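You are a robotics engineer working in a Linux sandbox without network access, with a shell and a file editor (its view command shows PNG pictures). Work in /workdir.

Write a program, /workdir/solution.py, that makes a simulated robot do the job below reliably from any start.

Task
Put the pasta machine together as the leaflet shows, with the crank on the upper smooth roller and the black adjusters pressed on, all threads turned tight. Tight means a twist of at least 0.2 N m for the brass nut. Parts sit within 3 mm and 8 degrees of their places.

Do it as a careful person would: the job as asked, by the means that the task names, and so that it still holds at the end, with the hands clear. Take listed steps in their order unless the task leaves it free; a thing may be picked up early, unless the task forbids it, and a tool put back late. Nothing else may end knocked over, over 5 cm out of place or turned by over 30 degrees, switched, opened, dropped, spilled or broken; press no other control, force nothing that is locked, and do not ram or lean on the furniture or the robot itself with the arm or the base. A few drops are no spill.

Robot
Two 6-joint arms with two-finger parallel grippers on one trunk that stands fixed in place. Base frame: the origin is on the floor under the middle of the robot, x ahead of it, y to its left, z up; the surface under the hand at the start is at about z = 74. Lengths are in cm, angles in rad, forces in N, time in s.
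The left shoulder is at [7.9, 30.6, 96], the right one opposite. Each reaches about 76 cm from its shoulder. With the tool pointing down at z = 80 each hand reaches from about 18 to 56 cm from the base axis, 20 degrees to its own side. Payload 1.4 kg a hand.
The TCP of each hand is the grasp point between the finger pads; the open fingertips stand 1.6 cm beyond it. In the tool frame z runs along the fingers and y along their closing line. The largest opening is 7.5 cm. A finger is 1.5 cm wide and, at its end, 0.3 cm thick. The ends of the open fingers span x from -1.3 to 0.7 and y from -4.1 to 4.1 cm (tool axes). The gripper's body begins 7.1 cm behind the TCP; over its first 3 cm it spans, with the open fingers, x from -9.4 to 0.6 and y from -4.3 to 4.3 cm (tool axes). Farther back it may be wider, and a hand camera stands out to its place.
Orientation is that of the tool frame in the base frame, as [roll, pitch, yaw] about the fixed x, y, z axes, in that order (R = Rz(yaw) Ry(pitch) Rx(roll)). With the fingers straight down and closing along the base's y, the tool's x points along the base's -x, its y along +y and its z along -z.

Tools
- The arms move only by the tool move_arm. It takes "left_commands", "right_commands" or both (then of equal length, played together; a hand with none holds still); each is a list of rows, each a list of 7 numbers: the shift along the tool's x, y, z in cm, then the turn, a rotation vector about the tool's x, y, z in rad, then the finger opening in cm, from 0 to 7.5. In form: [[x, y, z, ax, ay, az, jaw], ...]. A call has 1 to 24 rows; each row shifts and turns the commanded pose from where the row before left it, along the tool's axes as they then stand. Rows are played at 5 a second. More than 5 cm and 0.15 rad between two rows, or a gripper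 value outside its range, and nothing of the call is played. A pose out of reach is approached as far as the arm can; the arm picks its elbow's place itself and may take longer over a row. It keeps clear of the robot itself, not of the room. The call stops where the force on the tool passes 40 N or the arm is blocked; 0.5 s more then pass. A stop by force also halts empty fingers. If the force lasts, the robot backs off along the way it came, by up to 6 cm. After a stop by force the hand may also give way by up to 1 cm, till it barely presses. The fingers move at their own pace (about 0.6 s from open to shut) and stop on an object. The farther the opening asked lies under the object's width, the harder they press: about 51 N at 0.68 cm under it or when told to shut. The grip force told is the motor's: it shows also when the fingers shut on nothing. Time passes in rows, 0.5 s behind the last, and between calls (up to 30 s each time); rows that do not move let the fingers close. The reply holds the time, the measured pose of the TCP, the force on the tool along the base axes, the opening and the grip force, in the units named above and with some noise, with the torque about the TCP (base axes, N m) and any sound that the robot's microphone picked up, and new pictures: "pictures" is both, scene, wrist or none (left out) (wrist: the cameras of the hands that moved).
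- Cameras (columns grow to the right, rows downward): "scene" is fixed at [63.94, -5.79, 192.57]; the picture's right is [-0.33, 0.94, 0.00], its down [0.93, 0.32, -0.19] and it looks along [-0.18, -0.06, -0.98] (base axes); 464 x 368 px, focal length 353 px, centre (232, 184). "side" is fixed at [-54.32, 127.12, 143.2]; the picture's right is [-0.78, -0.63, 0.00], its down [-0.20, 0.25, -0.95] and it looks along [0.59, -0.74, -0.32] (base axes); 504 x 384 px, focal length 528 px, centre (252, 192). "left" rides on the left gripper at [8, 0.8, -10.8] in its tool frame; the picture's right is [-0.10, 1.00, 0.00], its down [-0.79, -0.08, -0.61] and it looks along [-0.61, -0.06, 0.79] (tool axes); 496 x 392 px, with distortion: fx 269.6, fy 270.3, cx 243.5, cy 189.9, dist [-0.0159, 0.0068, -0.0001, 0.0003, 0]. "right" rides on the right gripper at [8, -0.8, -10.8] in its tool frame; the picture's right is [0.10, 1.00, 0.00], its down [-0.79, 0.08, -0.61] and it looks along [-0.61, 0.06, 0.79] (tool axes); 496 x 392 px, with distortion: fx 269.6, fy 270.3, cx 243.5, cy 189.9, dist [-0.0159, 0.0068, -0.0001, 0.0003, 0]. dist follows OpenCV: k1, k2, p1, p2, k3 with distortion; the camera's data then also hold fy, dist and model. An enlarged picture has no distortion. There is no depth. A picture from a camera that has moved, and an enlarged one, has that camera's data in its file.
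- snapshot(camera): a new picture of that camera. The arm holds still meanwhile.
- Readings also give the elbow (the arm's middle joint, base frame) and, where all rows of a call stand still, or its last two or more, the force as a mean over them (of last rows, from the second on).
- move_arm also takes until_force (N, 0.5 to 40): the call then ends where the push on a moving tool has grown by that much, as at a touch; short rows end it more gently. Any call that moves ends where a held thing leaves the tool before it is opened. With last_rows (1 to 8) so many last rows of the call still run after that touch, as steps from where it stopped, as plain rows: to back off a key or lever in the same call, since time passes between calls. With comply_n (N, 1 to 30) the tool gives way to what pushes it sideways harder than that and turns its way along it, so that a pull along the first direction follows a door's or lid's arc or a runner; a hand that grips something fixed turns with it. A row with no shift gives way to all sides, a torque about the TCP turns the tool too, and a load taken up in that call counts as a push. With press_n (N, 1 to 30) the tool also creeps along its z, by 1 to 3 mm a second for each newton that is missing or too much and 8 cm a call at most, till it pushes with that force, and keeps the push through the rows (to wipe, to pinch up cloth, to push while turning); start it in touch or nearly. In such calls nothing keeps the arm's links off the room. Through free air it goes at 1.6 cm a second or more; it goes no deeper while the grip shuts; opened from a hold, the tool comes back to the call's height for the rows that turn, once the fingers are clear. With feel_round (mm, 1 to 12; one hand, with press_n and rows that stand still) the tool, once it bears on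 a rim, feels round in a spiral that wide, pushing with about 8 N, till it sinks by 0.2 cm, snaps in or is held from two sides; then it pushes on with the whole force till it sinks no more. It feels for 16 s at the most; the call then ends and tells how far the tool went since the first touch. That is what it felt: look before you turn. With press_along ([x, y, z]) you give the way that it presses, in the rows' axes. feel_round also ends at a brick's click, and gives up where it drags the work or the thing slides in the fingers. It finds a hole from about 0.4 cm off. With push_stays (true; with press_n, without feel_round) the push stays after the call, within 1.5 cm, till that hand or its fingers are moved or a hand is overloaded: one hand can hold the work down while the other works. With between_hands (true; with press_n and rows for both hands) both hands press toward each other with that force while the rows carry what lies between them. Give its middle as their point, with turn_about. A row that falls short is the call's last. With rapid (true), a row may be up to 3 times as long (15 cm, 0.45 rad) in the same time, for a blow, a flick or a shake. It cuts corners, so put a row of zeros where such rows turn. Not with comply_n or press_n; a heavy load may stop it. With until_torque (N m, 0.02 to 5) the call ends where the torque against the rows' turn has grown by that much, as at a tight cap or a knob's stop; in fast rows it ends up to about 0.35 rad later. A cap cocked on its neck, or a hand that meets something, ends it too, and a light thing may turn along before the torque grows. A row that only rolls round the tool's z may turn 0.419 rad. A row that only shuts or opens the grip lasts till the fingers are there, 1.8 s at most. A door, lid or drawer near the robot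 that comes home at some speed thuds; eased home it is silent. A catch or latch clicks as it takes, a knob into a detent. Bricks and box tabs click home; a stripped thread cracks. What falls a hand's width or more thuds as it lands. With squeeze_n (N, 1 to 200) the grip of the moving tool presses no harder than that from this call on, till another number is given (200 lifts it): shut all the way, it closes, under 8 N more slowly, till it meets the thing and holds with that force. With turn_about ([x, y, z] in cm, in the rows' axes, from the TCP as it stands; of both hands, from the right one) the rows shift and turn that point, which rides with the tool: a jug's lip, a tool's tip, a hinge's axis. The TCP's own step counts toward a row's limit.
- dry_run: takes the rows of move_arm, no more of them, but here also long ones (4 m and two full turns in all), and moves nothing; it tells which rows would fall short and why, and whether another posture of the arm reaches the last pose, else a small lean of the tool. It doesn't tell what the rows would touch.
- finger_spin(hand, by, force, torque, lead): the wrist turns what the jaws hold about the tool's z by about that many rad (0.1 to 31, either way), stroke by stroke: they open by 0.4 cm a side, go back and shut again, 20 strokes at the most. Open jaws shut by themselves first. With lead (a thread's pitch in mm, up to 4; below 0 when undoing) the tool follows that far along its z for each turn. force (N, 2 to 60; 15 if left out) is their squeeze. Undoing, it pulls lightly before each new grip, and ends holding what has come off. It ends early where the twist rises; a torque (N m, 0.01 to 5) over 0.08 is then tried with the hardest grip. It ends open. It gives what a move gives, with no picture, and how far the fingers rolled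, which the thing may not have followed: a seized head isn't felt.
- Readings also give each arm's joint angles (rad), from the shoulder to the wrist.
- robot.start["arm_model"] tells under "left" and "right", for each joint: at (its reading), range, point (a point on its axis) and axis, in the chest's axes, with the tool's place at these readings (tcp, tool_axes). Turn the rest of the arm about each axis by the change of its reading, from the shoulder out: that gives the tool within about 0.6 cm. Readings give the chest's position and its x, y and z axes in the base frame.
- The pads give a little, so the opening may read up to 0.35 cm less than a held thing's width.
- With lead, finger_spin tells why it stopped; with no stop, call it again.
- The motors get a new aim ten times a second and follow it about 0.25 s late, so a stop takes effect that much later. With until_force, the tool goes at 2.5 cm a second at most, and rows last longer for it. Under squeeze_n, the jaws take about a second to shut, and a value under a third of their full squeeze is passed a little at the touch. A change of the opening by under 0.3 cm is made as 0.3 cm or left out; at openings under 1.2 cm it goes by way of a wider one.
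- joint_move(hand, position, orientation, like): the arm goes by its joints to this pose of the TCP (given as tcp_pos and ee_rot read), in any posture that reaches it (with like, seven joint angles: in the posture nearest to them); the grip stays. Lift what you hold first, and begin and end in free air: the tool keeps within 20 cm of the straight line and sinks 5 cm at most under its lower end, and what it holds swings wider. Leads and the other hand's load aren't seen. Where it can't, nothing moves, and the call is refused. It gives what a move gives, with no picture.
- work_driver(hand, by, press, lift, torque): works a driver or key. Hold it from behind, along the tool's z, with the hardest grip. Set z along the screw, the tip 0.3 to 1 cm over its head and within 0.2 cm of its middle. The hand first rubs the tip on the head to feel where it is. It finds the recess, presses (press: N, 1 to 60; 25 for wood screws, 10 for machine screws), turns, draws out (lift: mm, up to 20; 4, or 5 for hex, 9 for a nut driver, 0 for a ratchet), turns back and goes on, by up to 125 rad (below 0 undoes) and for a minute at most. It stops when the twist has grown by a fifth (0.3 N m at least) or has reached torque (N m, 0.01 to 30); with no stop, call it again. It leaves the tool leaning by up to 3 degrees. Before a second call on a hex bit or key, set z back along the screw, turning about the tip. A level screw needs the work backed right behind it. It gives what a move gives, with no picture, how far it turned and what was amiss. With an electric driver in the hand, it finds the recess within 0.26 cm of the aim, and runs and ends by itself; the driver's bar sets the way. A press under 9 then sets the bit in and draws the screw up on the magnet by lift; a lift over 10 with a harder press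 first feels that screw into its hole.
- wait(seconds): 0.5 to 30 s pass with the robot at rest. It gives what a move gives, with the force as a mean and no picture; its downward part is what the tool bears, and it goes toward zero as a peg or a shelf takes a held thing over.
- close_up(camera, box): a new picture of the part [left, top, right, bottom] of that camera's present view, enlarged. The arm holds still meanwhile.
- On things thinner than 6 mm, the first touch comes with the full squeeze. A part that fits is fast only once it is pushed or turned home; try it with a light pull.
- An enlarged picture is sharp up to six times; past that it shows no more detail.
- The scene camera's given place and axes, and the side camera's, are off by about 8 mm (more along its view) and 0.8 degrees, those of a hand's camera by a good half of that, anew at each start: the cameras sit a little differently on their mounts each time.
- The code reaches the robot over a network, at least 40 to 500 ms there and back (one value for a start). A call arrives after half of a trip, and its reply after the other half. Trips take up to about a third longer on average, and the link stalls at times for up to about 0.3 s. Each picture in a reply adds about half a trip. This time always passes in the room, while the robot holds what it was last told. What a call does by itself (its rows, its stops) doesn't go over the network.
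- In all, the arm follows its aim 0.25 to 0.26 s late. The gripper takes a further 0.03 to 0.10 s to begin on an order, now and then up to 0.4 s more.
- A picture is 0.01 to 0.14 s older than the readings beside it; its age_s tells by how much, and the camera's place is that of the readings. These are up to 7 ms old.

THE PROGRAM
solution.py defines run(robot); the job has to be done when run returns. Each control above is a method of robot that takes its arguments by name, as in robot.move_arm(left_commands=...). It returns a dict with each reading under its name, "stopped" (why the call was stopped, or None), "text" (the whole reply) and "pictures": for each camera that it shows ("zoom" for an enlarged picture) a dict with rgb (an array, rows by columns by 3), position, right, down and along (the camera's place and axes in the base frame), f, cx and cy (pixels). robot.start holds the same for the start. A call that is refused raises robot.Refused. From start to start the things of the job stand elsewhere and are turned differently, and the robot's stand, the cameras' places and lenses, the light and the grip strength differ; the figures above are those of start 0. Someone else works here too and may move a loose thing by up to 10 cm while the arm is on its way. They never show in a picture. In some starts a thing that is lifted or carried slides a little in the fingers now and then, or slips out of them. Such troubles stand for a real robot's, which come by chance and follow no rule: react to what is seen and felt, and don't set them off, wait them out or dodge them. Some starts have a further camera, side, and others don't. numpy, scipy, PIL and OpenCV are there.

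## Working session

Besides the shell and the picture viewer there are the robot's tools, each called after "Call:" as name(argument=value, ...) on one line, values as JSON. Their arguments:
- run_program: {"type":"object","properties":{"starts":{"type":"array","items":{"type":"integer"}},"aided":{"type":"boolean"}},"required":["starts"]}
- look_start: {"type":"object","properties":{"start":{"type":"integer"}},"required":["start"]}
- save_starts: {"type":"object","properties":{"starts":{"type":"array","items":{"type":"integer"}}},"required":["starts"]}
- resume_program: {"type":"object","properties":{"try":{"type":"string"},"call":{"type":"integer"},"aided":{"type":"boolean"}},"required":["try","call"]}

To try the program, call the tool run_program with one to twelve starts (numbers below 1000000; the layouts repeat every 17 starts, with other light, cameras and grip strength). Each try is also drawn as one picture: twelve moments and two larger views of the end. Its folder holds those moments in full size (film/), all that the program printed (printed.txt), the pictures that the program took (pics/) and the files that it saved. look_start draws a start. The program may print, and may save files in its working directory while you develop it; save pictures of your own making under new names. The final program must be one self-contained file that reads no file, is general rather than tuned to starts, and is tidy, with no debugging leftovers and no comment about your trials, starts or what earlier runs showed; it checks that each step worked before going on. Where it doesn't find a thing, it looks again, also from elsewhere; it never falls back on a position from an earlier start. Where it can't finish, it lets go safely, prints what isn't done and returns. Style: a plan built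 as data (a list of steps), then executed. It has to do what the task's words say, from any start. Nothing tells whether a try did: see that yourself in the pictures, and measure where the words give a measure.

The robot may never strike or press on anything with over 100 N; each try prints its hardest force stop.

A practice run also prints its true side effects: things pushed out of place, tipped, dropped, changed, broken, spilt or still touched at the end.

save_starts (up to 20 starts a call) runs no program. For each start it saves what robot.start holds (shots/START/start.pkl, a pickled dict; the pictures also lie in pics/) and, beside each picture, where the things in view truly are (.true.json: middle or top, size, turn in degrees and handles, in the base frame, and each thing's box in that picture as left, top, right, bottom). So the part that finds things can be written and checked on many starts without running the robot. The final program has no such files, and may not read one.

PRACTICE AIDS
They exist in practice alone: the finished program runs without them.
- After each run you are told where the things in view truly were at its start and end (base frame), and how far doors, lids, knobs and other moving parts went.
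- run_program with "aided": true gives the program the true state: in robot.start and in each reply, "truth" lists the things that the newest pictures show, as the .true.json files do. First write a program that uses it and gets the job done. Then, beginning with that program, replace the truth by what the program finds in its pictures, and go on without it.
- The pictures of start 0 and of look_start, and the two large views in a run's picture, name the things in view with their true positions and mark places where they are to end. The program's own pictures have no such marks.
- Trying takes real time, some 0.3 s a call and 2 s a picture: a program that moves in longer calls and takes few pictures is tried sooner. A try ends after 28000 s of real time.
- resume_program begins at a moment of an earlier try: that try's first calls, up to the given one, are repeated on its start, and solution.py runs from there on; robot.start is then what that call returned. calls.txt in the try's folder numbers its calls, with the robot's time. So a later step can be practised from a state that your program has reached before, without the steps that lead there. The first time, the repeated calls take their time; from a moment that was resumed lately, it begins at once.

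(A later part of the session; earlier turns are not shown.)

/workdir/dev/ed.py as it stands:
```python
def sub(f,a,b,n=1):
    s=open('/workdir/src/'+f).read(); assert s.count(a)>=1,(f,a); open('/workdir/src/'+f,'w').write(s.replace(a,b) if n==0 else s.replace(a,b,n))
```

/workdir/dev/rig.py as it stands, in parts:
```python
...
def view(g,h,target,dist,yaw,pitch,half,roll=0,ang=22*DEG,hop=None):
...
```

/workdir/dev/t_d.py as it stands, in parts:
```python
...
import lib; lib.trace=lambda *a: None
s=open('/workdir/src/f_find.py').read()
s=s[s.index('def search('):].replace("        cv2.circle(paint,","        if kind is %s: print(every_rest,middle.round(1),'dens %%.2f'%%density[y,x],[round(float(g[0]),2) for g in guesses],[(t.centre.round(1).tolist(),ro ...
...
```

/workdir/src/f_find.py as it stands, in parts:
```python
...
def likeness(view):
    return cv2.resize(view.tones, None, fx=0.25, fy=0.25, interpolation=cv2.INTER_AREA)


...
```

```bash
cd /workdir; cat src/j_world.py
```

```text
# ---------------------------------------------------------------- what is where

class Thing:
    """A part or rack: loose on the table, in a hand, or seated at a pose in the machine's frame (proven once seen there)."""

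    def __init__(self, sighting):
        self.kind, self.shape = sighting.kind, sighting.kind.shape
        self.T, self.cov, self.score = sighting.T, sighting.cov, sighting.score
        self.seat, self.proven, self.snapped, self.fell = None, False, False, False
        self.sighted_at, self.shifts = sighting.centre, 0

    @property
    def centre(self):
        return apply(self.T, self.shape.centre)


STAND = Shape().block((-20, 14.5), (-42, 42), (0, 91)).finish()


class World:
    """The robot's picture of the table, and the looks that keep it true."""

    def __init__(self, robot):
        self.robot = robot
        self.calibration = Calibration(74.0)
        self.arms = {hand: Arm(robot, hand, self.calibration) for hand in HANDS}
        self.arms["left"].partner, self.arms["right"].partner = self.arms["right"], self.arms["left"]
        self.lens = robot.start["pictures"]["scene"]
        self.things, self.fixtures, self.outline = [], [(STAND, np.eye(4))], None
        self.has_machine, self.berth = False, None
        self.filled, self.refuted, self.letdowns = {}, [], []
        self.fallen, self.orderly = set(), None

    @property
    def machine(self):
        return self.calibration.machine

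    @property
    def level(self):
        return self.calibration.level

    def loose(self, kind=None):
        held = [arm.held for arm in self.arms.values()]
        return [t for t in self.things if t.seat is None and t not in held and kind in (None, t.kind)]

    def built(self, but=()):
        seated = [(t.shape, self.machine @ t.seat) for t in self.things if t.seat is not None and t not in but]
        return [(BASE.shape, self.machine)] * self.has_machine + seated

    def placed(self, but=()):
        """Shapes and poses of all that stands on the table."""
        return self.built(but) + [(t.shape, t.T) for t in self.loose() if t not in but]

    def obstacles(self, but=(), more=()):
        return Solids(self.placed(but) + self.fixtures + list(more))

    def inland(self, points):
        """How far points lie inside the table's outline."""
        return np.array([cv2.pointPolygonTest(self.outline, p[:2].tolist(), True) for p in np.reshape(points, (-1, 3))])

    @property
    def sides(self):
        """The least and the greatest y for the arms: a wall may stand just beyond either end of the table."""
        return (-56.0, 56.0) if self.outline is None else (self.outline[:, 1].min() - 3, self.outline[:, 1].max() + 3)

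    def on_table(self, point):
        return self.inland(point)[0] > -2

    def unfound(self):
        """The kinds of parts of which too few have been seen for sure."""
        is_sure = lambda t: t.score > 0.6 or t not in self.loose()
        return [kind for kind, count in KIT.items() if kind.grips and sum(t.kind is kind and is_sure(t) for t in self.things) < count]

    def reserved(self):
        """Patches of the table that stay free for the machine and for the hands at its ends."""
        patch = np.array([(x, y, 0) for x in (-16, 21) for y in (-9, 9)])
        place = apply(self.machine if self.berth is None else self.berth, patch)
        return [np.vstack([apply(self.machine, patch), place, place + (12, 0, 0)])]

    def forget(self, thing):
        """Strikes out a thing that is not where it was believed to be."""
        self.things.remove(thing)
        if thing.seat is not None:
            self.fallen.add(thing.kind)
        self.filled = {seat: part for seat, part in self.filled.items() if part is not thing}

    # -- pictures

    def expected_view(self, arm=None):
        """A camera's present view, without taking a picture."""
        if arm is None:
            return View(self.lens, self.calibration.scene(camera_pose(self.lens)))
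        return View(dict(arm.lens, dist=0), arm.camera)

    def sees_machine(self, arm, tool, held, T, opening):
        """Whether the hand's camera would make out the machine past the fingers and a held shape at T."""
        view = self.expected_view(arm)
        view.T = tool @ arm.mount
        blockers = Solids(self.built() + [(held, T), (hand_shape(opening), tool)])
        return sum(len(view.visible(shape, P, blockers, 250)) for shape, P in self.built() if shape in LANDMARKS) > 150

    def shows_machine(self, arm, tools):
        """For each tool pose, whether the hand's camera has a good part of the base, a frame or a bar in its picture."""
        view, cameras, shares = self.expected_view(arm), tools @ arm.mount, [np.zeros(len(tools))]
        for shape, T in self.built():
            if shape in LANDMARKS:
                local = (apply(T, shape.spots) - cameras[:, None, :3, 3]) @ cameras[:, :3, :3]
                shares.append((np.abs(local[..., :2]) * view.f < local[..., 2:] * view.size / 2).all(2).mean(1))
        return np.max(shares, 0) > 0.45

    def close_up(self, arm, points, border=0.0):
        """An enlarged picture, by a hand's camera or else the scene's, that shows these points."""
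        whole = self.expected_view(arm)
        points = np.reshape(points, (-1, 3))
        pixels, pad = whole.project(points), border * whole.scale(points.mean(0))
        low, high = np.clip(pixels.min(0) - pad, 0, whole.size), np.clip(pixels.max(0) + pad, 0, whole.size)
        half = whole.size / 2 * np.clip(((high - low) / whole.size).max(), 1 / 6, 1)
        middle = np.clip((low + high) / 2, half, whole.size - half)
        box = np.round(np.concatenate([middle - half, middle + half])).astype(int).tolist()
        reply = self.robot.close_up(camera=arm.hand if arm else "scene", box=box)
        if arm and arm.hand + "_tcp_pos" in reply:
            arm.note(reply)
        return View(reply["pictures"]["zoom"], self.expected_view(arm).T)

    def arm_mask(self, view, poses):
        mask = np.zeros(view.size[::-1], np.uint8)
        for arm, T in poses:
            centres, radii = arm.balls(T, arm.width)
            for centre, radius in zip(centres[0], radii):
                if (centre - view.T[:3, 3]) @ view.T[:3, 2] > 3:
                    cv2.circle(mask, view.project(centre).astype(int).tolist(), int((radius + 1.2) * view.scale(centre)), 1, -1)
        return mask > 0

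    def work_area(self, view, far=82):
        mask = np.zeros(view.size[::-1], np.uint8)
        corners = [(x, y, self.level) for x, y in ((16, -62), (far, -62), (far, 62), (16, 62))]
        return cv2.fillConvexPoly(mask, view.project(corners).astype(np.int32), 1) > 0

    def overview(self):
        """The work area from the scene camera, put together from enlarged tiles."""
        whole = self.robot.snapshot(camera="scene")["pictures"]["scene"]
        view = self.expected_view()
        tile = (view.size * min(1.0, view.scale(np.array([50, 0, self.level])) / 11)).astype(int)
        y, x = np.nonzero(self.work_area(view))
        cover = lambda v, n, limit: np.linspace(v.min(), max(v.min(), v.max() - n), math.ceil((np.ptp(v) + 1) / (n - 2))).clip(0, limit - n).astype(int)
        tiles = [self.robot.close_up(camera="scene", box=[int(v) for v in (left, top, left + tile[0], top + tile[1])])["pictures"]["zoom"]
                 for top in cover(y, tile[1], view.size[1]) for left in cover(x[(y >= top) & (y < top + tile[1])], tile[0], view.size[0])]
        return add_paints(View(stitch(whole, tiles), view.T), self.level)

    def table_top(self, view):
        """Marks the pixels of the table that neither the arms nor the leaflet cover; notes the table's outline and the leaflet."""
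        scale = view.scale(np.array([50, 0, self.level])) / 4
        small = lambda image: cv2.resize(image.astype(np.uint8), None, fx=0.25, fy=0.25, interpolation=cv2.INTER_AREA)
        disc = lambda cm: cv2.getStructuringElement(cv2.MORPH_ELLIPSE, (2 * round(cm * scale / 2) + 1,) * 2)
        hull = lambda mask: cv2.convexHull(np.argwhere(mask)[:, ::-1] * 4 + 2)
        filled = lambda corners: cv2.fillConvexPoly(np.zeros(view.size[::-1], np.uint8), corners, 1)
        arms = self.arm_mask(view, [(arm, arm.tool) for arm in self.arms.values()])
        labels, _ = ndimage.label(cv2.erode(small(view.paints[TABLE]), disc(1)) > 200)
        sizes = np.bincount(labels.ravel())[1:]
        corners = hull(np.isin(labels, 1 + np.flatnonzero(sizes > 0.01 * sizes.max())))
        top, around = (cv2.dilate(filled(corners), np.ones((int(cm * 8 * scale),) * 2)) > 0 for cm in (0.4, 1.75))
        paper = cv2.morphologyEx(small(view.paints[STEEL] * (around & ~arms)), cv2.MORPH_OPEN, disc(0.5)) > 128
        paper = ndimage.binary_fill_holes(cv2.morphologyEx(paper.astype(np.uint8), cv2.MORPH_CLOSE, disc(1)))
        labels, count = ndimage.label(cv2.morphologyEx(paper.astype(np.uint8), cv2.MORPH_OPEN, disc(5)))
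        beyond = ~small(self.work_area(view, 78)).astype(bool) | (ndimage.binary_erosion(np.ones_like(paper), iterations=3) == 0)
        sheet = np.isin(labels, [k for k in range(1, count + 1) if beyond[labels == k].any()])
        if self.outline is None:
            self.outline = view.on_level(corners[:, 0], self.level)[:, :2].astype(np.float32)
        if sheet.any():
            top &= cv2.dilate(filled(hull(sheet)), np.ones((int(4 * scale),) * 2)) == 0
            self.fixtures[1:] = [leaflet_at(view.on_level(hull(sheet)[:, 0], self.level))]
        return top & ~arms & self.work_area(view)

    def survey(self):
        """Looks over the whole table for the machine and for all loose things."""
        view = self.overview()
        record_view(view)
        allowed = self.table_top(view)
        if not (self.has_machine and self.sight_machine(None, view)):
            self.find_machine(view, allowed)
        if self.fallen and self.orderly is not None:
            view.changed = changes(view, self.orderly)
        known, others = self.loose(), self.built()
        self.things = [t for t in self.things if t not in known]
        others += [(arm.held.shape, arm.tool @ arm.grasp) for arm in self.arms.values() if arm.held]
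        erase(view, others)
        for kind, count in KIT.items():
            count -= sum(t.kind is kind for t in self.things)
            beneath = self.built() + [(t.shape, t.T) for t in known if t.kind is not kind]
            things = self.look_for(view, kind, count, others, allowed, beneath) if count else []
            for thing in [t for t in known if t.kind is kind]:
                anew = next((t for t in things if np.linalg.norm(t.centre - thing.centre) < 2), None)
                if anew is None:
                    thing.score = min(thing.score, 0.45 if view.marks(allowed, thing.centre) else 0.61)
                    things.append(thing)
                elif thing.score > 0.6 and not thing.fell:
                    anew.fell = False
                    if kind.rest_of(anew.T) is not kind.rest_of(thing.T) and np.linalg.norm(anew.centre - thing.centre) < 0.8:
                        things[things.index(anew)] = thing
            things = sorted(things, key=lambda t: -t.score)[:count]
            trace("survey", kind.name, [(t.centre.round(1).tolist(), round(heading(t.T) / DEG), round(t.score, 2)) for t in things])
            self.things += things
            others += [(t.shape, t.T) for t in things]
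            erase(view, [(t.shape, t.T) for t in things if t.score > 0.6])
        if self.orderly is None or not (self.unfound() or any(t.fell for t in self.loose())):
            self.orderly = likeness(view)

    def look_for(self, view, kind, count, others, allowed, beneath):
        """Things of a kind in a picture: first as they usually lie, then in every way that they can, fallen ones on other things too."""
        found = []
        for every_rest in (False, True)[:len(kind.rests) + (kind in self.fallen)]:
            if sum(s.score > 0.6 for s in found) < count or kind in self.fallen:
                relief = Relief(self.level, beneath * (every_rest and kind in self.fallen))
                more = search(view, kind, relief, others, count + 1, allowed, self.on_table, every_rest)
                more = [s for s in more if s.score > 0.6 or kind in self.fallen or not (every_rest and kind.rest_of(s.T).fee)]
                found = sorted(found + more, key=lambda s: -s.score)
        things = []
        for sighting in found:
            near = lambda centre: np.linalg.norm(sighting.centre - centre) < 1.5
            if not any(near(t.centre) for t in things) and (sighting.score > 0.7 or not any(near(c) for k, c in self.refuted if k is kind)):
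                things.append(Thing(sighting))
                things[-1].cov = sighting.cov + kind.rest_of(sighting.T).spread(sighting.T, 0.35, 1.0)
                things[-1].fell = kind in self.fallen
        return things

    def find_machine(self, view, allowed):
        found = search(view, BASE, Relief(self.level), [], 1, allowed, self.on_table)
        if not found:
            raise Trouble("the machine's base is not in sight")
        self.calibration.machine = pose((*found[0].T[:2, 3], self.level), rot(EZ * heading(found[0].T)))
        self.calibration.loosen(3, 6)
        self.has_machine = True
        self.sight_machine(None, view)

    def riders(self, arm, camera):
        """The hand and what it holds, as bodies that ride with its camera."""
        bodies = [Body(hand_shape(arm.width), inv(arm.mount), camera, matched=False)]
        return bodies + ([Body(arm.held.shape, arm.hold, camera, matched=False)] if arm.held else [])

    def fit_machine(self, arm, view, calibration):
        """Fits the machine into a picture and corrects a calibration by it; gives the support, or 0 if it is not seen well."""
        view.T = self.expected_view(arm).T
        rows = calibration.hand_rows(arm.hand, arm.kin, arm.q, arm.torque, view.T) if arm else calibration.scene_rows(view.T)
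        camera = Unknown(view.T, calibration.expect(rows))
        doubtful = [t for t in self.things if t.seat is not None and not t.proven]
        marks = [Body(shape, T, matched=shape in LANDMARKS) for shape, T in self.built(doubtful)]
        hiding = [Body(t.shape, t.T, matched=False) for t in self.loose() if t.shape.radius > 6]
        hiding += [Body(t.shape, self.machine @ t.seat, matched=False) for t in doubtful]
        hiding += self.riders(arm, camera) if arm else [Body(s, T, matched=False) for hand in self.arms.values() for s, T in hand.solids()]
        support, seen = align(view, camera, marks, hiding)
        strain = camera.strain
        trace("sight", arm and arm.hand, "support %.2f seen %d strain %.1f" % (support, seen, strain), camera.offset[:3], camera.offset[3:] / DEG)
        record("sight", arm and (arm.hand, arm.read, arm.torque), inv(self.machine) @ camera.T, camera.cov, support)
        snap("machine", view, marks + hiding)
        calibration.absorb(rows, camera)
        return support * (seen > 80 and support > (0.48 if strain < 12 else 0.6) and strain < 80), seen

    def sight_machine(self, arm, view):
        """Corrects the calibration by a picture of the machine, more freely if that fits far better; tells whether it was seen."""
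        if arm:
            self.calibration.move_on(arm.hand, arm.q)
        better = copy.deepcopy(self.calibration)
        support, seen = self.fit_machine(arm, view, better)
        if support < 0.76:
            freer = copy.deepcopy(self.calibration)
            if arm:
                freer.unsettle(arm.hand)
            else:
                freer.loosen(2.5, 7)
            other, _ = self.fit_machine(arm, view, freer)
            if other > support + 0.04 + 12 / max(seen, 1) * bool(support):
                better, support = freer, other
        if support:
            before = self.expected_view().T
            self.calibration.adopt(better)
            for thing in self.loose() if arm else ():
                thing.T = self.expected_view().T @ inv(before) @ thing.T
        view.T = self.expected_view(arm).T
        return bool(support)

    def sight_thing(self, arm, thing):
        """Fits a loose thing afresh into a hand's picture; tells whether it is still about where it was."""
        kind, shape = thing.kind, thing.shape
        relief = Relief(self.level, self.placed([thing]) * thing.fell)
        level = float(np.median(relief.under(shape, thing.T)[1]))
        view = add_paints(self.close_up(arm, apply(thing.T, shape.corners), 3.0), self.level, white=0.1)
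        others = self.placed([thing]) + [(hand_shape(arm.width), arm.tool)]
        cov = thing.cov + spread((0.35, 0.35, 0.2), (0.4, 0.4, 3.0)) + spread(0.2, (3, 3, 0)) * thing.fell
        sunk = lambda s: relief.sunk(shape, s.T)
        rating = lambda s: s.score * (0.6 + 0.4 * s.paint) - 0.2 * sunk(s)
        best, rivals = judge(view, kind, thing.T, cov, others, True), []
        if kind.rest_of(thing.T).turns > 4:
            best = max(best, judge(view, kind, reversed_pose(best.T, best.centre), cov, others, True), key=rating)
        if best.score < kind.sure or thing.fell:
            for rest in enumerate(kind.rests):
                rivals += [judge_resting(view, kind, T, relief, others, 1.0, 6.0, spread(0.2, 0.4), True)
                           for _, _, T in sweep(view, kind, [rest], thing.centre, level, 2.5)[:2 + (len(kind.rests) == 1)]]
        trace("rivals", [(round(rating(s), 2), round(s.paint, 2), round(sunk(s), 2), kind.rests.index(kind.rest_of(s.T))) for s in [best] + rivals])
        rival = max(rivals, key=rating, default=best)
        best = rival if rating(rival) > rating(best) + (0.02 if thing.fell else 0.1) else best
        if sunk(best):
            ray = best.centre - view.T[:3, 3]
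            best = judge(view, kind, moved(best.T, ray / ray[2] * (sunk(best) + 0.3)), spread((0.4, 0.4, 0.08), (0.4, 0.4, 3.0)), others, True)
        trace("thing", kind.name, "score %.2f" % best.score, best.centre - thing.centre, "turn %.1f" % (gap(kind.twin_nearest(best.T, thing.T), thing.T)[1] / DEG), best.centre)
        snap(kind.name, view, [Body(shape, best.T)] + [Body(s, T, matched=False) for s, T in others])
        if best.score < kind.sure - 0.15 * (thing.score > 0.6 or np.linalg.norm(best.centre - thing.centre) < 1.5):
            return False
        thing.T, thing.cov, thing.score = best.T, best.cov, max(thing.score, best.score)
        return True

    def sight_held(self, arm, view, poses, cov, pivot):
        """Fits the held thing into its hand's picture, starting from likely poses; gives the best fit."""
        shape = arm.held.shape
        part = view.crop(apply(poses[0], shape.centre), 1.6 * shape.radius + 1.5, 45.0)
        others = [(hand_shape(arm.width), arm.tool)] + self.built()
        best = max((locate(part, shape, T, cov, pivot, others) for T in poses), key=lambda body: body.support)
        trace("held", arm.held.kind.name, "support %.2f seen %d" % (best.support, best.seen), arm.tool[:3, :3].T @ best.where.offset[:3], arm.tool[:3, :3].T @ best.where.offset[3:] / DEG, "width", arm.width)
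        snap("held", part, [best] + [Body(s, T, matched=False) for s, T in others])
        return best


LANDMARKS = (BASE.shape, FRAME.shape, BAR.shape)


def leaflet_at(outline):
    """The leaflet as a board that leans back from the near edge of its outline on the table's plane."""
    sides = [(a, b) for a, b in zip(outline, np.roll(outline, -1, 0)) if abs(b[1] - a[1]) > 2 * abs(b[0] - a[0])]
    weigh = lambda side: abs(side[1][1] - side[0][1]) * (max(side[0][0], side[1][0]) < outline[:, 0].min() + 10)
    a, b = sorted(max(sides, key=weigh), key=lambda p: p[1]) if sides else (outline[0], outline[0] + EY)
    T = pose(a, rot(EZ * math.atan2(a[0] - b[0], b[1] - a[1])))
    local = apply(inv(T), outline)
    near = local[local[:, 0] < 2.5]
    board = Shape().block((0, 6), (near[:, 1].min() - 1, near[:, 1].max() + 1), (-3, 32)).finish()
    return board, T @ shift(local[:, 0].min() - 0.3) @ turn(EY, 20 * DEG)
```

```bash
cd /workdir/dev; python3 - <<E
from ed import sub
sub('f_find.py', "cv2.resize(view.tones, None, fx=0.25, fy=0.25, interpolation=cv2.INTER_AREA)", "cv2.resize(view.tones, (464, 368), interpolation=cv2.INTER_AREA)")
E
cd ..; cat dev/drops.py; ls runs | tail -8; for s in 70 73 74; do echo == $s; grep -E "TROUBLE|LOST|DROP|TEXT" runs/045_start$s/log.txt | cut -c1-200; done; sed -n '/^def stitch/,/^$/p' src/e_view.py
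```

```text
DROPS = {'side frame': 2}
LAST = 'fit the side frame at the guard end'
_rng = np.random.default_rng()
_left = {}
_go_along = go_along
def go_along(world, arm, corners, rest=1):
    name = arm.held.kind.name if arm.held else None
    if name and corners is not None and _FINAL[0] and _left.setdefault(_FINAL[0], DROPS.get(name, 0)) > 0:
        _left[_FINAL[0]] -= 1
        path = joint_path(arm, corners); k = int(_rng.integers(2, len(path) + 1))
        rows = arm.rows(arm.aims(path[:k + 1])[0]) + arm.still(1)
        rows = [r[:6] + [arm.width + 1.0 if i >= len(rows) - 3 else r[6]] for i, r in enumerate(rows)]
        trace('DROP', name, k, len(path))
        arm.play(rows + [[0] * 6 + [arm.width + 1.0]] * 2); arm.play(arm.still(5)); arm.robot.wait(seconds=1.0)
        check_hold(world, arm)
        trace('NOT DROPPED')
        corners = route(world, arm, arm.kin.forward(corners[-1]), arm.width)
    _go_along(world, arm, corners, rest)
_FINAL = [False]
_approach = Seating.approach
def _app(self):
    _FINAL[0] = self.seat.name
    try: _approach(self)
    finally: _FINAL[0] = False
Seating.approach = _app
MOST_SETBACKS = 9
_make_plan = make_plan
def make_plan():
    plan = _make_plan()
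    return plan[:1 + [s.goal for s in plan].index(LAST)]
044_start68
044_start69
045_start70
045_start71
045_start72
045_start73
045_start74
045_start75
== 70
c101 p44 t228 DROP side frame 11 12
c102 p44 t232 TEXT ['heard: thud'] 'thud'
c104 p44 t236 LOST side frame [43.53 -6.08 95.49]
c115 p49 t251 TROUBLE the side frame at the crank end is not in its place 
c136 p59 t298 DROP side frame 9 13
c137 p59 t302 TEXT ['heard: thud'] 'thud'
c139 p59 t306 LOST side frame [44.91 -7.44 98.22]
c150 p64 t319 TROUBLE the side frame at the crank end is not in its place 
c196 p80 t434 TEXT ['stopped in row 6 (right hand): the held thing left the tool; the commanded pose is now the measured one'] None
c197 p80 t436 LOST side frame [ 60.65 -43.14  78.83]
c197 p80 t436 TROUBLE the side frame slipped out of the fingers 
c231 p93 t517 TROUBLE the fingers missed the side frame 
c320 p119 t720 DROP side frame 6 11
c321 p119 t724 TEXT ['heard: thud'] 'thud'
c323 p119 t727 LOST side frame [ 44.69   9.86 101.1 ]
c333 p124 t741 TROUBLE the side frame at the guard end is not in its place 
c388 p141 t866 DROP side frame 6 9
c391 p141 t874 LOST side frame [44.29  9.34 97.91]
c401 p146 t888 TROUBLE the side frame at the guard end is not in its place 
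c451 p164 t1005 TROUBLE the left arm finds no free way 
c488 p179 t1084 TROUBLE the left arm finds no free way 
== 73
c101 p54 t195 TEXT ['stopped in row 8 (left hand): the held thing left the tool; the commanded pose is now the measured one'] None
c102 p54 t197 LOST brass nut [45.79 23.33 81.62]
c102 p54 t197 TROUBLE the brass nut slipped out of the fingers 
c229 p134 t429 DROP side frame 4 12
c232 p134 t436 LOST side frame [ 53.16 -19.63  91.58]
c232 p134 t436 TROUBLE the side frame slipped out of the fingers 
c284 p172 t547 DROP side frame 4 15
c287 p172 t553 LOST side frame [ 56.63 -25.36  92.28]
c287 p172 t553 TROUBLE the side frame slipped out of the fingers 
c348 p213 t698 TEXT ['stopped in row 9 (right hand): the held thing left the tool; the commanded pose is now the measured one'] None
c349 p213 t699 LOST side frame [ 57.17 -27.56  80.21]
c349 p213 t699 TROUBLE the side frame slipped out of the fingers 
c482 p271 t977 TROUBLE the crank is not where it was 
c567 p315 t1153 DROP side frame 16 22
c568 p315 t1160 TEXT ['heard: thud'] 'thud'
c570 p315 t1163 LOST side frame [ 45.14   1.2  102.37]
c570 p315 t1163 TROUBLE the side frame slipped out of the fingers 
c648 p360 t1337 DROP side frame 3 16
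c651 p360 t1344 LOST side frame [47.57 34.68 88.63]
c651 p360 t1344 TROUBLE the side frame slipped out of the fingers 
== 74
c154 p55 t299 DROP side frame 13 13
c157 p55 t307 LOST side frame [43.72 -7.12 95.77]
c167 p60 t318 TROUBLE the side frame at the crank end is not in its place 
c226 p101 t398 DROP side frame 7 12
c227 p101 t401 TEXT ['heard: thud'] 'thud'
c229 p101 t405 LOST side frame [ 45.34  -6.71 102.64]
c239 p106 t418 TROUBLE the side frame at the crank end is not in its place 
c268 p124 t482 TEXT ["right hand out of reach, approached as far as the arm can: row 1 (row 1: the arm would meet the robot's body; short by 0.8 cm and 0.035 rad)"] None
c276 p124 t497 TROUBLE the fingers missed the side frame 
c350 p150 t659 TROUBLE the side frame at the crank end jams 
c411 p172 t784 TROUBLE the side frame at the crank end jams 
c471 p194 t905 TROUBLE the side frame at the crank end jams 
c495 p208 t928 TROUBLE operands could not be broadcast together with shapes (328,414,3) (331,417,3)  Traceback (most recent call last):
c512 p221 t936 TROUBLE operands could not be broadcast together with shapes (328,414,3) (331,417,3)  Traceback (most recent call last):
c528 p234 t944 TROUBLE operands could not be broadcast together with shapes (328,414,3) (331,417,3)  Traceback (most recent call last):
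```

```bash
cd /workdir; cat src/m_handle.py src/o_run.py src/n_job.py
```

```text
# ---------------------------------------------------------------- picking up and putting down

def look_at_held(world, arm, grasps=None, freedom=1.0, view=None):
    """Finds how the held thing sits in the fingers, searching more widely if it has slid."""
    view = view or world.close_up(arm, apply(arm.tool @ arm.grasp, arm.held.shape.corners), 1.5)
    poses, fits = [arm.tool @ grasp for grasp in grasps or [arm.grasp]], []
    for scale in (freedom, 3.0):
        cov = spread(scale * np.array([0.25, 0.1, 0.25]), scale * np.array([2.0, 4.0, 2.0]), arm.tool)
        fits.append(world.sight_held(arm, view, poses, cov, arm.tool[:3, 3]))
        if fits[0].support > 0.62:
            break
    best = fits[-1] if fits[-1].support > fits[0].support + 0.06 else fits[0]
    if best.support > 0.35:
        arm.hold = inv(view.T) @ best.T
    return best.support


def close_fingers(arm, width):
    jaws = [width + 0.25, width - 0.2, 0.0, 0.0] if width > 1.2 else [0.0, 0.0]
    arm.jaw = 0.0
    arm.play([[0, 0, 0, 0, 0, 0, min(jaw, WIDEST)] for jaw in jaws])


def pick(world, arm, thing, T, grip):
    """Takes a loose thing; gives False, with the hand still empty, if another grip is due.

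    A grip that comes to nothing stays on the list of letdowns, which makes it dearer from then on."""
    kind, planned = thing.kind, T @ grip.T
    world.letdowns.append((arm, planned))
    try:
        travel(world, arm, planned @ shift(z=-STAND_OFF), grip.width + grip.slack, rest=2)
    except NoWay:
        return False
    if not world.sight_thing(arm, thing):
        world.forget(thing)
        world.refuted.append((kind, thing.sighted_at))
        raise Trouble(f"the {kind.name} is not where it was")
    T = kind.twin_nearest(thing.T, T)
    tool = T @ grip.T
    distance, angle = gap(tool, planned)
    room = clearance(world, arm, tool, grip.width + grip.slack, world.obstacles([thing]))[0]
    trace("pick", arm.hand, kind.name, "off %.2f %.1f room %.2f margin %.2f" % (distance, angle / DEG, room, arm.kin.margin(tool)[0]))
    if distance > 1.5 or angle > 12 * DEG:
        world.letdowns.pop()
        return False
    if arm.kin.margin(tool)[0] < 0 or room < -0.1:
        return False
    arm.reach(tool @ shift(z=-2.2), 0.25)
    arm.reach(tool, 0.2, tries=2)
    slip = inv(arm.tool) @ tool
    slip = pose(slip[:3, 3] * (1, 0, 1), rot(rotvec(slip) * EY))
    close_fingers(arm, grip.width)
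    if arm.width < max(0.25, 0.6 * grip.width - 0.2) or arm.width > grip.width + 1.2:
        let_go(world, arm, grip.width + grip.slack + 0.5)
        raise Trouble(f"the fingers missed the {kind.name}")
    world.letdowns.pop()
    grasps = [slip @ inv(grip.settled), slip @ inv(grip.T)]
    arm.held, arm.hold, arm.load, arm.gripped = thing, inv(arm.mount) @ grasps[0], kind.weight, grip
    arm.glide(moved(arm.tool, (0, 0, 2.8)), 0.9, rest=2)
    check_hold(world, arm)
    if look_at_held(world, arm, grasps[:1 + grip.poor]) < 0.4:
        trace("POOR VIEW OF HELD")
    return True


class Slipped(Trouble):
    """A part has left the fingers."""


def lose(world, arm):
    """Notes that the held thing has fallen; gives its name."""
    thing, arm.held, arm.load = arm.held, None, 0.0
    trace("LOST", thing.kind.name, apply(arm.tool @ arm.grasp, thing.shape.centre))
    world.forget(thing)
    world.fallen.add(thing.kind)
    return thing.kind.name


def check_hold(world, arm):
    if arm.held and arm.width < 0.25:
        raise Slipped(f"the {lose(world, arm)} slipped out of the fingers")


def let_go(world, arm, opening):
    """Takes the strain off the arm, opens the fingers and draws them straight back."""
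    arm.relax()
    arm.held, arm.load = None, 0.0
    arm.grip(opening)
    arm.glide(arm.tool @ shift(z=-STAND_OFF), 1.2, free=False)


def put_down(world, arm, T):
    """Stands the held thing on the table, at T or a twin of it."""
    thing = arm.held
    tools = T @ thing.kind.twins @ inv(arm.grasp)
    room = np.minimum(arm.kin.margin(tools), 0.3) - 0.1 * np.arccos(-tools[:, 2, 2].clip(-1, 1))
    tool = thing.kind.twin_nearest(T, T) @ inv(arm.grasp) if arm.kin.margin(T @ inv(arm.grasp))[0] > 0.02 else tools[room.argmax()]
    travel(world, arm, moved(tool, (0, 0, 2.5)))
    check_hold(world, arm)
    look_at_held(world, arm, freedom=0.5)
    tool = thing.kind.twin_nearest(T, tool @ arm.grasp) @ inv(arm.grasp)
    arm.glide(moved(tool, (0, 0, 0.5)), 1.0)
    arm.load = 0.0
    arm.glide(moved(tool, (0, 0, -0.45)), 0.35, free=False, rest=2)
    landed = arm.tool @ arm.grasp
    trace("put", thing.kind.name, landed[:3, 3] - T[:3, 3])
    thing.T, thing.cov = moved(landed, (0, 0, world.level - apply(landed, thing.shape.corners)[:, 2].min())), spread((0.2, 0.2, 0.1), 2)
    thing.fell, thing.score = False, 1.0
    let_go(world, arm, arm.width + max(1.0, arm.gripped.slack))


def put_away(world, arm):
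    """Stands the held thing on any free spot, or else back where it was taken from."""
    for spared in (world.reserved(), ()):
        T = handiest(free_spots(world, arm.held, spared, holder=arm), world.obstacles())
        if T is not None:
            break
    put_down(world, use(world, arm), arm.held.T if T is None else T)


def use(world, arm):
    """Gets the other arm out of the way."""
    park(world, arm.partner)
    return arm


def set_aside(world, thing, spared=()):
    """Moves a loose part to a free spot within easy reach, after any that are in the way."""
    thing.shifts += 1
    for _ in range(6):
        chain = plan_move(world, thing, None, spared)
        if chain is None:
            make_room(world, [thing])
            continue
        start, column, spot = chain[0]
        arm, T, grip = start.choice(column)
        if pick(world, use(world, arm), thing, T, grip):
            return put_down(world, arm, spot.choice(column)[1])
    raise Trouble(f"no grip works for the {thing.kind.name}")


def make_room(world, things):
    """Takes away a part that keeps the hands from one of these."""
    for thing in things:
        blocker = blocker_of(world, thing)
        if blocker:
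            return set_aside(world, blocker, [thing.centre + [(x, y, 0) for x in (-16, 8) for y in (-12, 12)]])
    raise Trouble(f"no hand can get at the {things[0].kind.name}")
# ---------------------------------------------------------------- the plan

class Step:
    def __init__(self, goal, action, seat=None):
        self.goal, self.action, self.seat = goal, action, seat

    def take(self, world):
        self.action(world, *([self.seat] if self.seat else []))


def make_plan():
    fastenings = {NUT: ("tighten", tighten), ADJUSTER: ("press home", press_home), CRANK: ("settle", settle_crank)}
    plan = [Step("find the parts", look_over_table),
            Step("learn the errors of the arms", learn_arms),
            Step("bring the base within reach", bring_base_near),
            Step("gather the far parts", gather)]
    for seat in SEATS:
        plan.append(Step(f"fit {seat.name}", install, seat))
        if seat.kind in fastenings:
            verb, action = fastenings[seat.kind]
            plan.append(Step(f"{verb} {seat.name}", action, seat))
    return plan + [Step("draw the hands back", draw_back)]


def draw_back(world):
    for arm in world.arms.values():
        park(world, arm)


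def get_clear(world):
    """Takes the strain off the arms, and empty fingers away from whatever they touch."""
    reply = world.robot.wait(seconds=0.5)
    for arm in world.arms.values():
        arm.note(reply)
        if arm.held and arm.width < 0.25:
            lose(world, arm)
        room = clearance(world, arm, arm.tool, arm.width, world.obstacles())[0]
        if not arm.held and room < 0.5:
            let_go(world, arm, max(arm.jaw, arm.width + RELEASE))
        elif arm.adrift and room < 2:
            arm.glide(moved(arm.tool, (0, 0, 3)), 0.9, free=False)


def give_up(world, left):
    """Puts down what the hands hold, draws them back and says what is not done."""
    try:
        get_clear(world)
        for arm in world.arms.values():
            if arm.held:
                put_away(world, arm)
        draw_back(world)
    except Exception as trouble:
        print(f"while letting go: {trouble}")
    print("not done: " + "; ".join(step.goal for step in left))


def recover(world, setbacks):
    """Gets ready for another try: at first with a held part still in hand, later from fresh looks at table and machine."""
    get_clear(world)
    holders = [arm for arm in world.arms.values() if arm.held]
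    if not holders or setbacks > 1:
        for arm in holders:
            put_away(world, arm)
        look_over_table(world)
    if setbacks > 1:
        for hand in HANDS:
            world.calibration.unsettle(hand)
        learn_arms(world, 2)


MOST_SETBACKS = 8


def run(robot):
    world, plan = World(robot), make_plan()
    carry_out(world, plan, set())


def carry_out(world, plan, done):
    setbacks, upset = dict.fromkeys(plan, 0), False
    while left := [step for step in plan if step not in done or step.seat not in (None, *world.filled)]:
        step = left[0]
        done -= set(left)
        if setbacks[step] == MOST_SETBACKS:
            return give_up(world, left)
        try:
            if upset:
                recover(world, setbacks[step])
                upset = False
                continue
            trace("STEP", step.goal)
            step.take(world)
            done.add(step)
            checkpoint(world, [plan.index(s) for s in done])
        except Exception as trouble:
            print(f"{step.goal}: {trouble}")
            trace("TROUBLE", trouble, "" if isinstance(trouble, Trouble) else traceback.format_exc())
            setbacks[step] += 1
            upset = True
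    print("the pasta machine is put together")
# ---------------------------------------------------------------- getting the table ready

def look_over_table(world):
    """Surveys the table, and again with the arms parked otherwise while parts are missing."""
    unseen = clear_the_view(world, False)
    world.survey()
    for _ in range(2):
        if world.unfound() and unseen.any():
            unseen &= clear_the_view(world, unseen)
            world.survey()


def learn_arms(world, looks=6):
    for arm in world.arms.values():
        calibrate(world, arm, looks)


def swept_by(world, T):
    """The patch of table over which the base slides to this pose."""
    plate = BASE.shape.hulls[0]
    return np.vstack([apply(between(world.machine, T, s), plate) for s in (0, 0.5, 1)])


def in_the_way(world, T, things):
    patch = cv2.convexHull(swept_by(world, T)[:, :2].astype(np.float32))
    depth = lambda t: max(cv2.pointPolygonTest(patch, p[:2].tolist(), True) for p in apply(t.T, t.shape.outline))
    return [t for t in things if depth(t) > -1.6]


def rod_reach(world, T):
    """How far the farther rod is from the shoulder on its side."""
    rods = apply(T, [(-ROD, 0, 0), (ROD, 0, 0)])[:, :2]
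    return max(np.linalg.norm(rods - arm.kin.root[:2], axis=1).min() for arm in world.arms.values())


def choose_berth(world):
    """A place for the base where a hand can stand straight over each rod, with little in the way."""
    racks, parts = [t for t in world.loose() if not t.kind.grips], [t for t in world.loose() if t.kind.grips]
    floor = Floor(world, [(t.shape, t.T) for t in racks])
    facing = math.copysign(QUARTER, heading(world.machine))
    places = [pose((x, y, world.level), rot(EZ * (facing + a * DEG))) for x in range(37, 47, 2) for y in np.arange(-9, 10, 1.5) for a in (-12, -6, 0, 6, 12)]

    def price(T):
        room = floor.room(apply(T, BASE.shape.outline)).min()
        return (20 * len(in_the_way(world, T, racks)) + len(in_the_way(world, T, parts)) + 6 / (room + 0.1)
                + 0.6 * max(0, rod_reach(world, T) - 41) + 0.4 * max(0, 14 - world.inland(T[:3, 3])[0]) + 0.05 * abs(wrap(heading(T) - facing)) / DEG)

    return min((T for T in places if rod_reach(world, T) < 44.5), key=price)


def slide_base(world):
    """Takes the base by its two rods and slides it to its berth."""
    base = Thing(Sighting(BASE, world.machine, None, 1.0))
    ends = [Station(world, base, T, way=(0, 0, 0.1)) for T in (world.machine, world.berth)]
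    obstacles = [world.obstacles(), Solids([(BASE.shape, world.berth)])]
    holds = {}
    for h, arm in enumerate(world.arms.values()):
        own = np.array([apply(world.machine, g.T[:3, 3])[1] * arm.kin.side < world.machine[1, 3] * arm.kin.side for g in BASE.grips])
        for end, solids in zip(ends, obstacles):
            end.check(solids, [(h, 0, g) for g in np.flatnonzero(own & np.isfinite(end.costs[h, 0]))])
        costs = np.where(own, ends[0].costs[h, 0] + ends[1].costs[h, 0], np.inf)
        if not np.isfinite(costs.min()):
            raise Trouble(f"the {arm.hand} hand cannot get at the base")
        holds[arm] = BASE.grips[costs.argmin()].T
    for arm, hold in holds.items():
        travel(world, arm, world.machine @ hold @ shift(z=-STAND_OFF), 3.5, rest=2)
        look_at_machine(world, arm)
        arm.reach(world.machine @ hold, 0.3, tries=2)
    for arm in holds:
        close_fingers(arm, 0.8)
        if arm.width < 0.3:
            raise Trouble(f"the {arm.hand} hand missed its rod")
    rods = {arm: apply(inv(arm.tool), apply(world.machine @ hold, (0, 0, 0))) for arm, hold in holds.items()}
    holds = {arm: inv(world.machine) @ arm.tool for arm in holds}
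    now, pull = world.machine, dict.fromkeys(holds, 0.0)
    for _ in range(4):
        count = math.ceil(gap(now, world.berth)[0] / 0.7 + 12 * gap(now, world.berth)[1]) + 2
        rows = {}
        for arm, hold in holds.items():
            path = arm.kin.solve(np.array([between(now, world.berth, (k + 1) / count) @ hold for k in range(count)]))[0]
            pull[arm] += 2.5
            way = (world.berth @ hold - now @ hold)[:3, 3]
            rows[arm] = arm.rows(arm.aims(path, pull[arm] * way / max(1.0, np.linalg.norm(way)))[0])
        play_together(rows)
        now = pose_from_pair([apply(hold, rods[arm]) for arm, hold in holds.items()], [apply(arm.tool, rods[arm]) for arm in holds], world.level)
        trace("slide", now[:3, 3], heading(now) / DEG, [arm.reply[arm.hand + "_wrist_force"] for arm in holds])
        if gap(now, world.berth)[0] < 0.8 and gap(now, world.berth)[1] < 3 * DEG:
            break
    world.calibration.machine = now
    world.calibration.loosen(0.6, 2)
    for arm in holds:
        arm.relax()
    for arm in holds:
        let_go(world, arm, 3.5)
    world.berth = None


def pose_from_pair(own, found, level):
    """The pose on the table that takes two points of a body to where they were found."""
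    angle = lambda pair: math.atan2(*(pair[1] - pair[0])[1::-1])
    R = rot(EZ * (angle(found) - angle(own)))
    return pose((*(np.mean(found, 0) - R @ np.mean(own, 0))[:2], level), R)


def bring_base_near(world):
    for _ in range(3):
        if rod_reach(world, world.machine) < 45:
            return
        world.berth = choose_berth(world)
        trace("berth", world.berth[:3, 3], heading(world.berth) / DEG)
        for thing in in_the_way(world, world.berth, [t for t in world.loose() if t.kind.grips]):
            set_aside(world, thing)
        checkpoint(world, "cleared")
        slide_base(world)
        look_over_table(world)
        learn_arms(world, 2)
    raise Trouble("the base does not come within reach")


def gather(world):
    """Fetches forward the parts that the growing machine would cut off from the hands."""
    for thing in [t for t in world.loose() if t.kind.grips and t.kind is not FRAME and t.score > 0.6]:
        last = max(k for k, seat in enumerate(SEATS) if seat.kind is thing.kind)
        gone = {seat.kind for seat in SEATS[:last]} - {thing.kind}
        built = [(seat.kind.shape, world.machine @ seat.T) for seat in SEATS[:last]]
        is_open = lambda more: Station(world, thing, thing.T).is_open(world.obstacles([thing] + [t for t in world.loose() if t.kind in gone], more))
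        if not is_open(built) and is_open([]):
            set_aside(world, thing)
```

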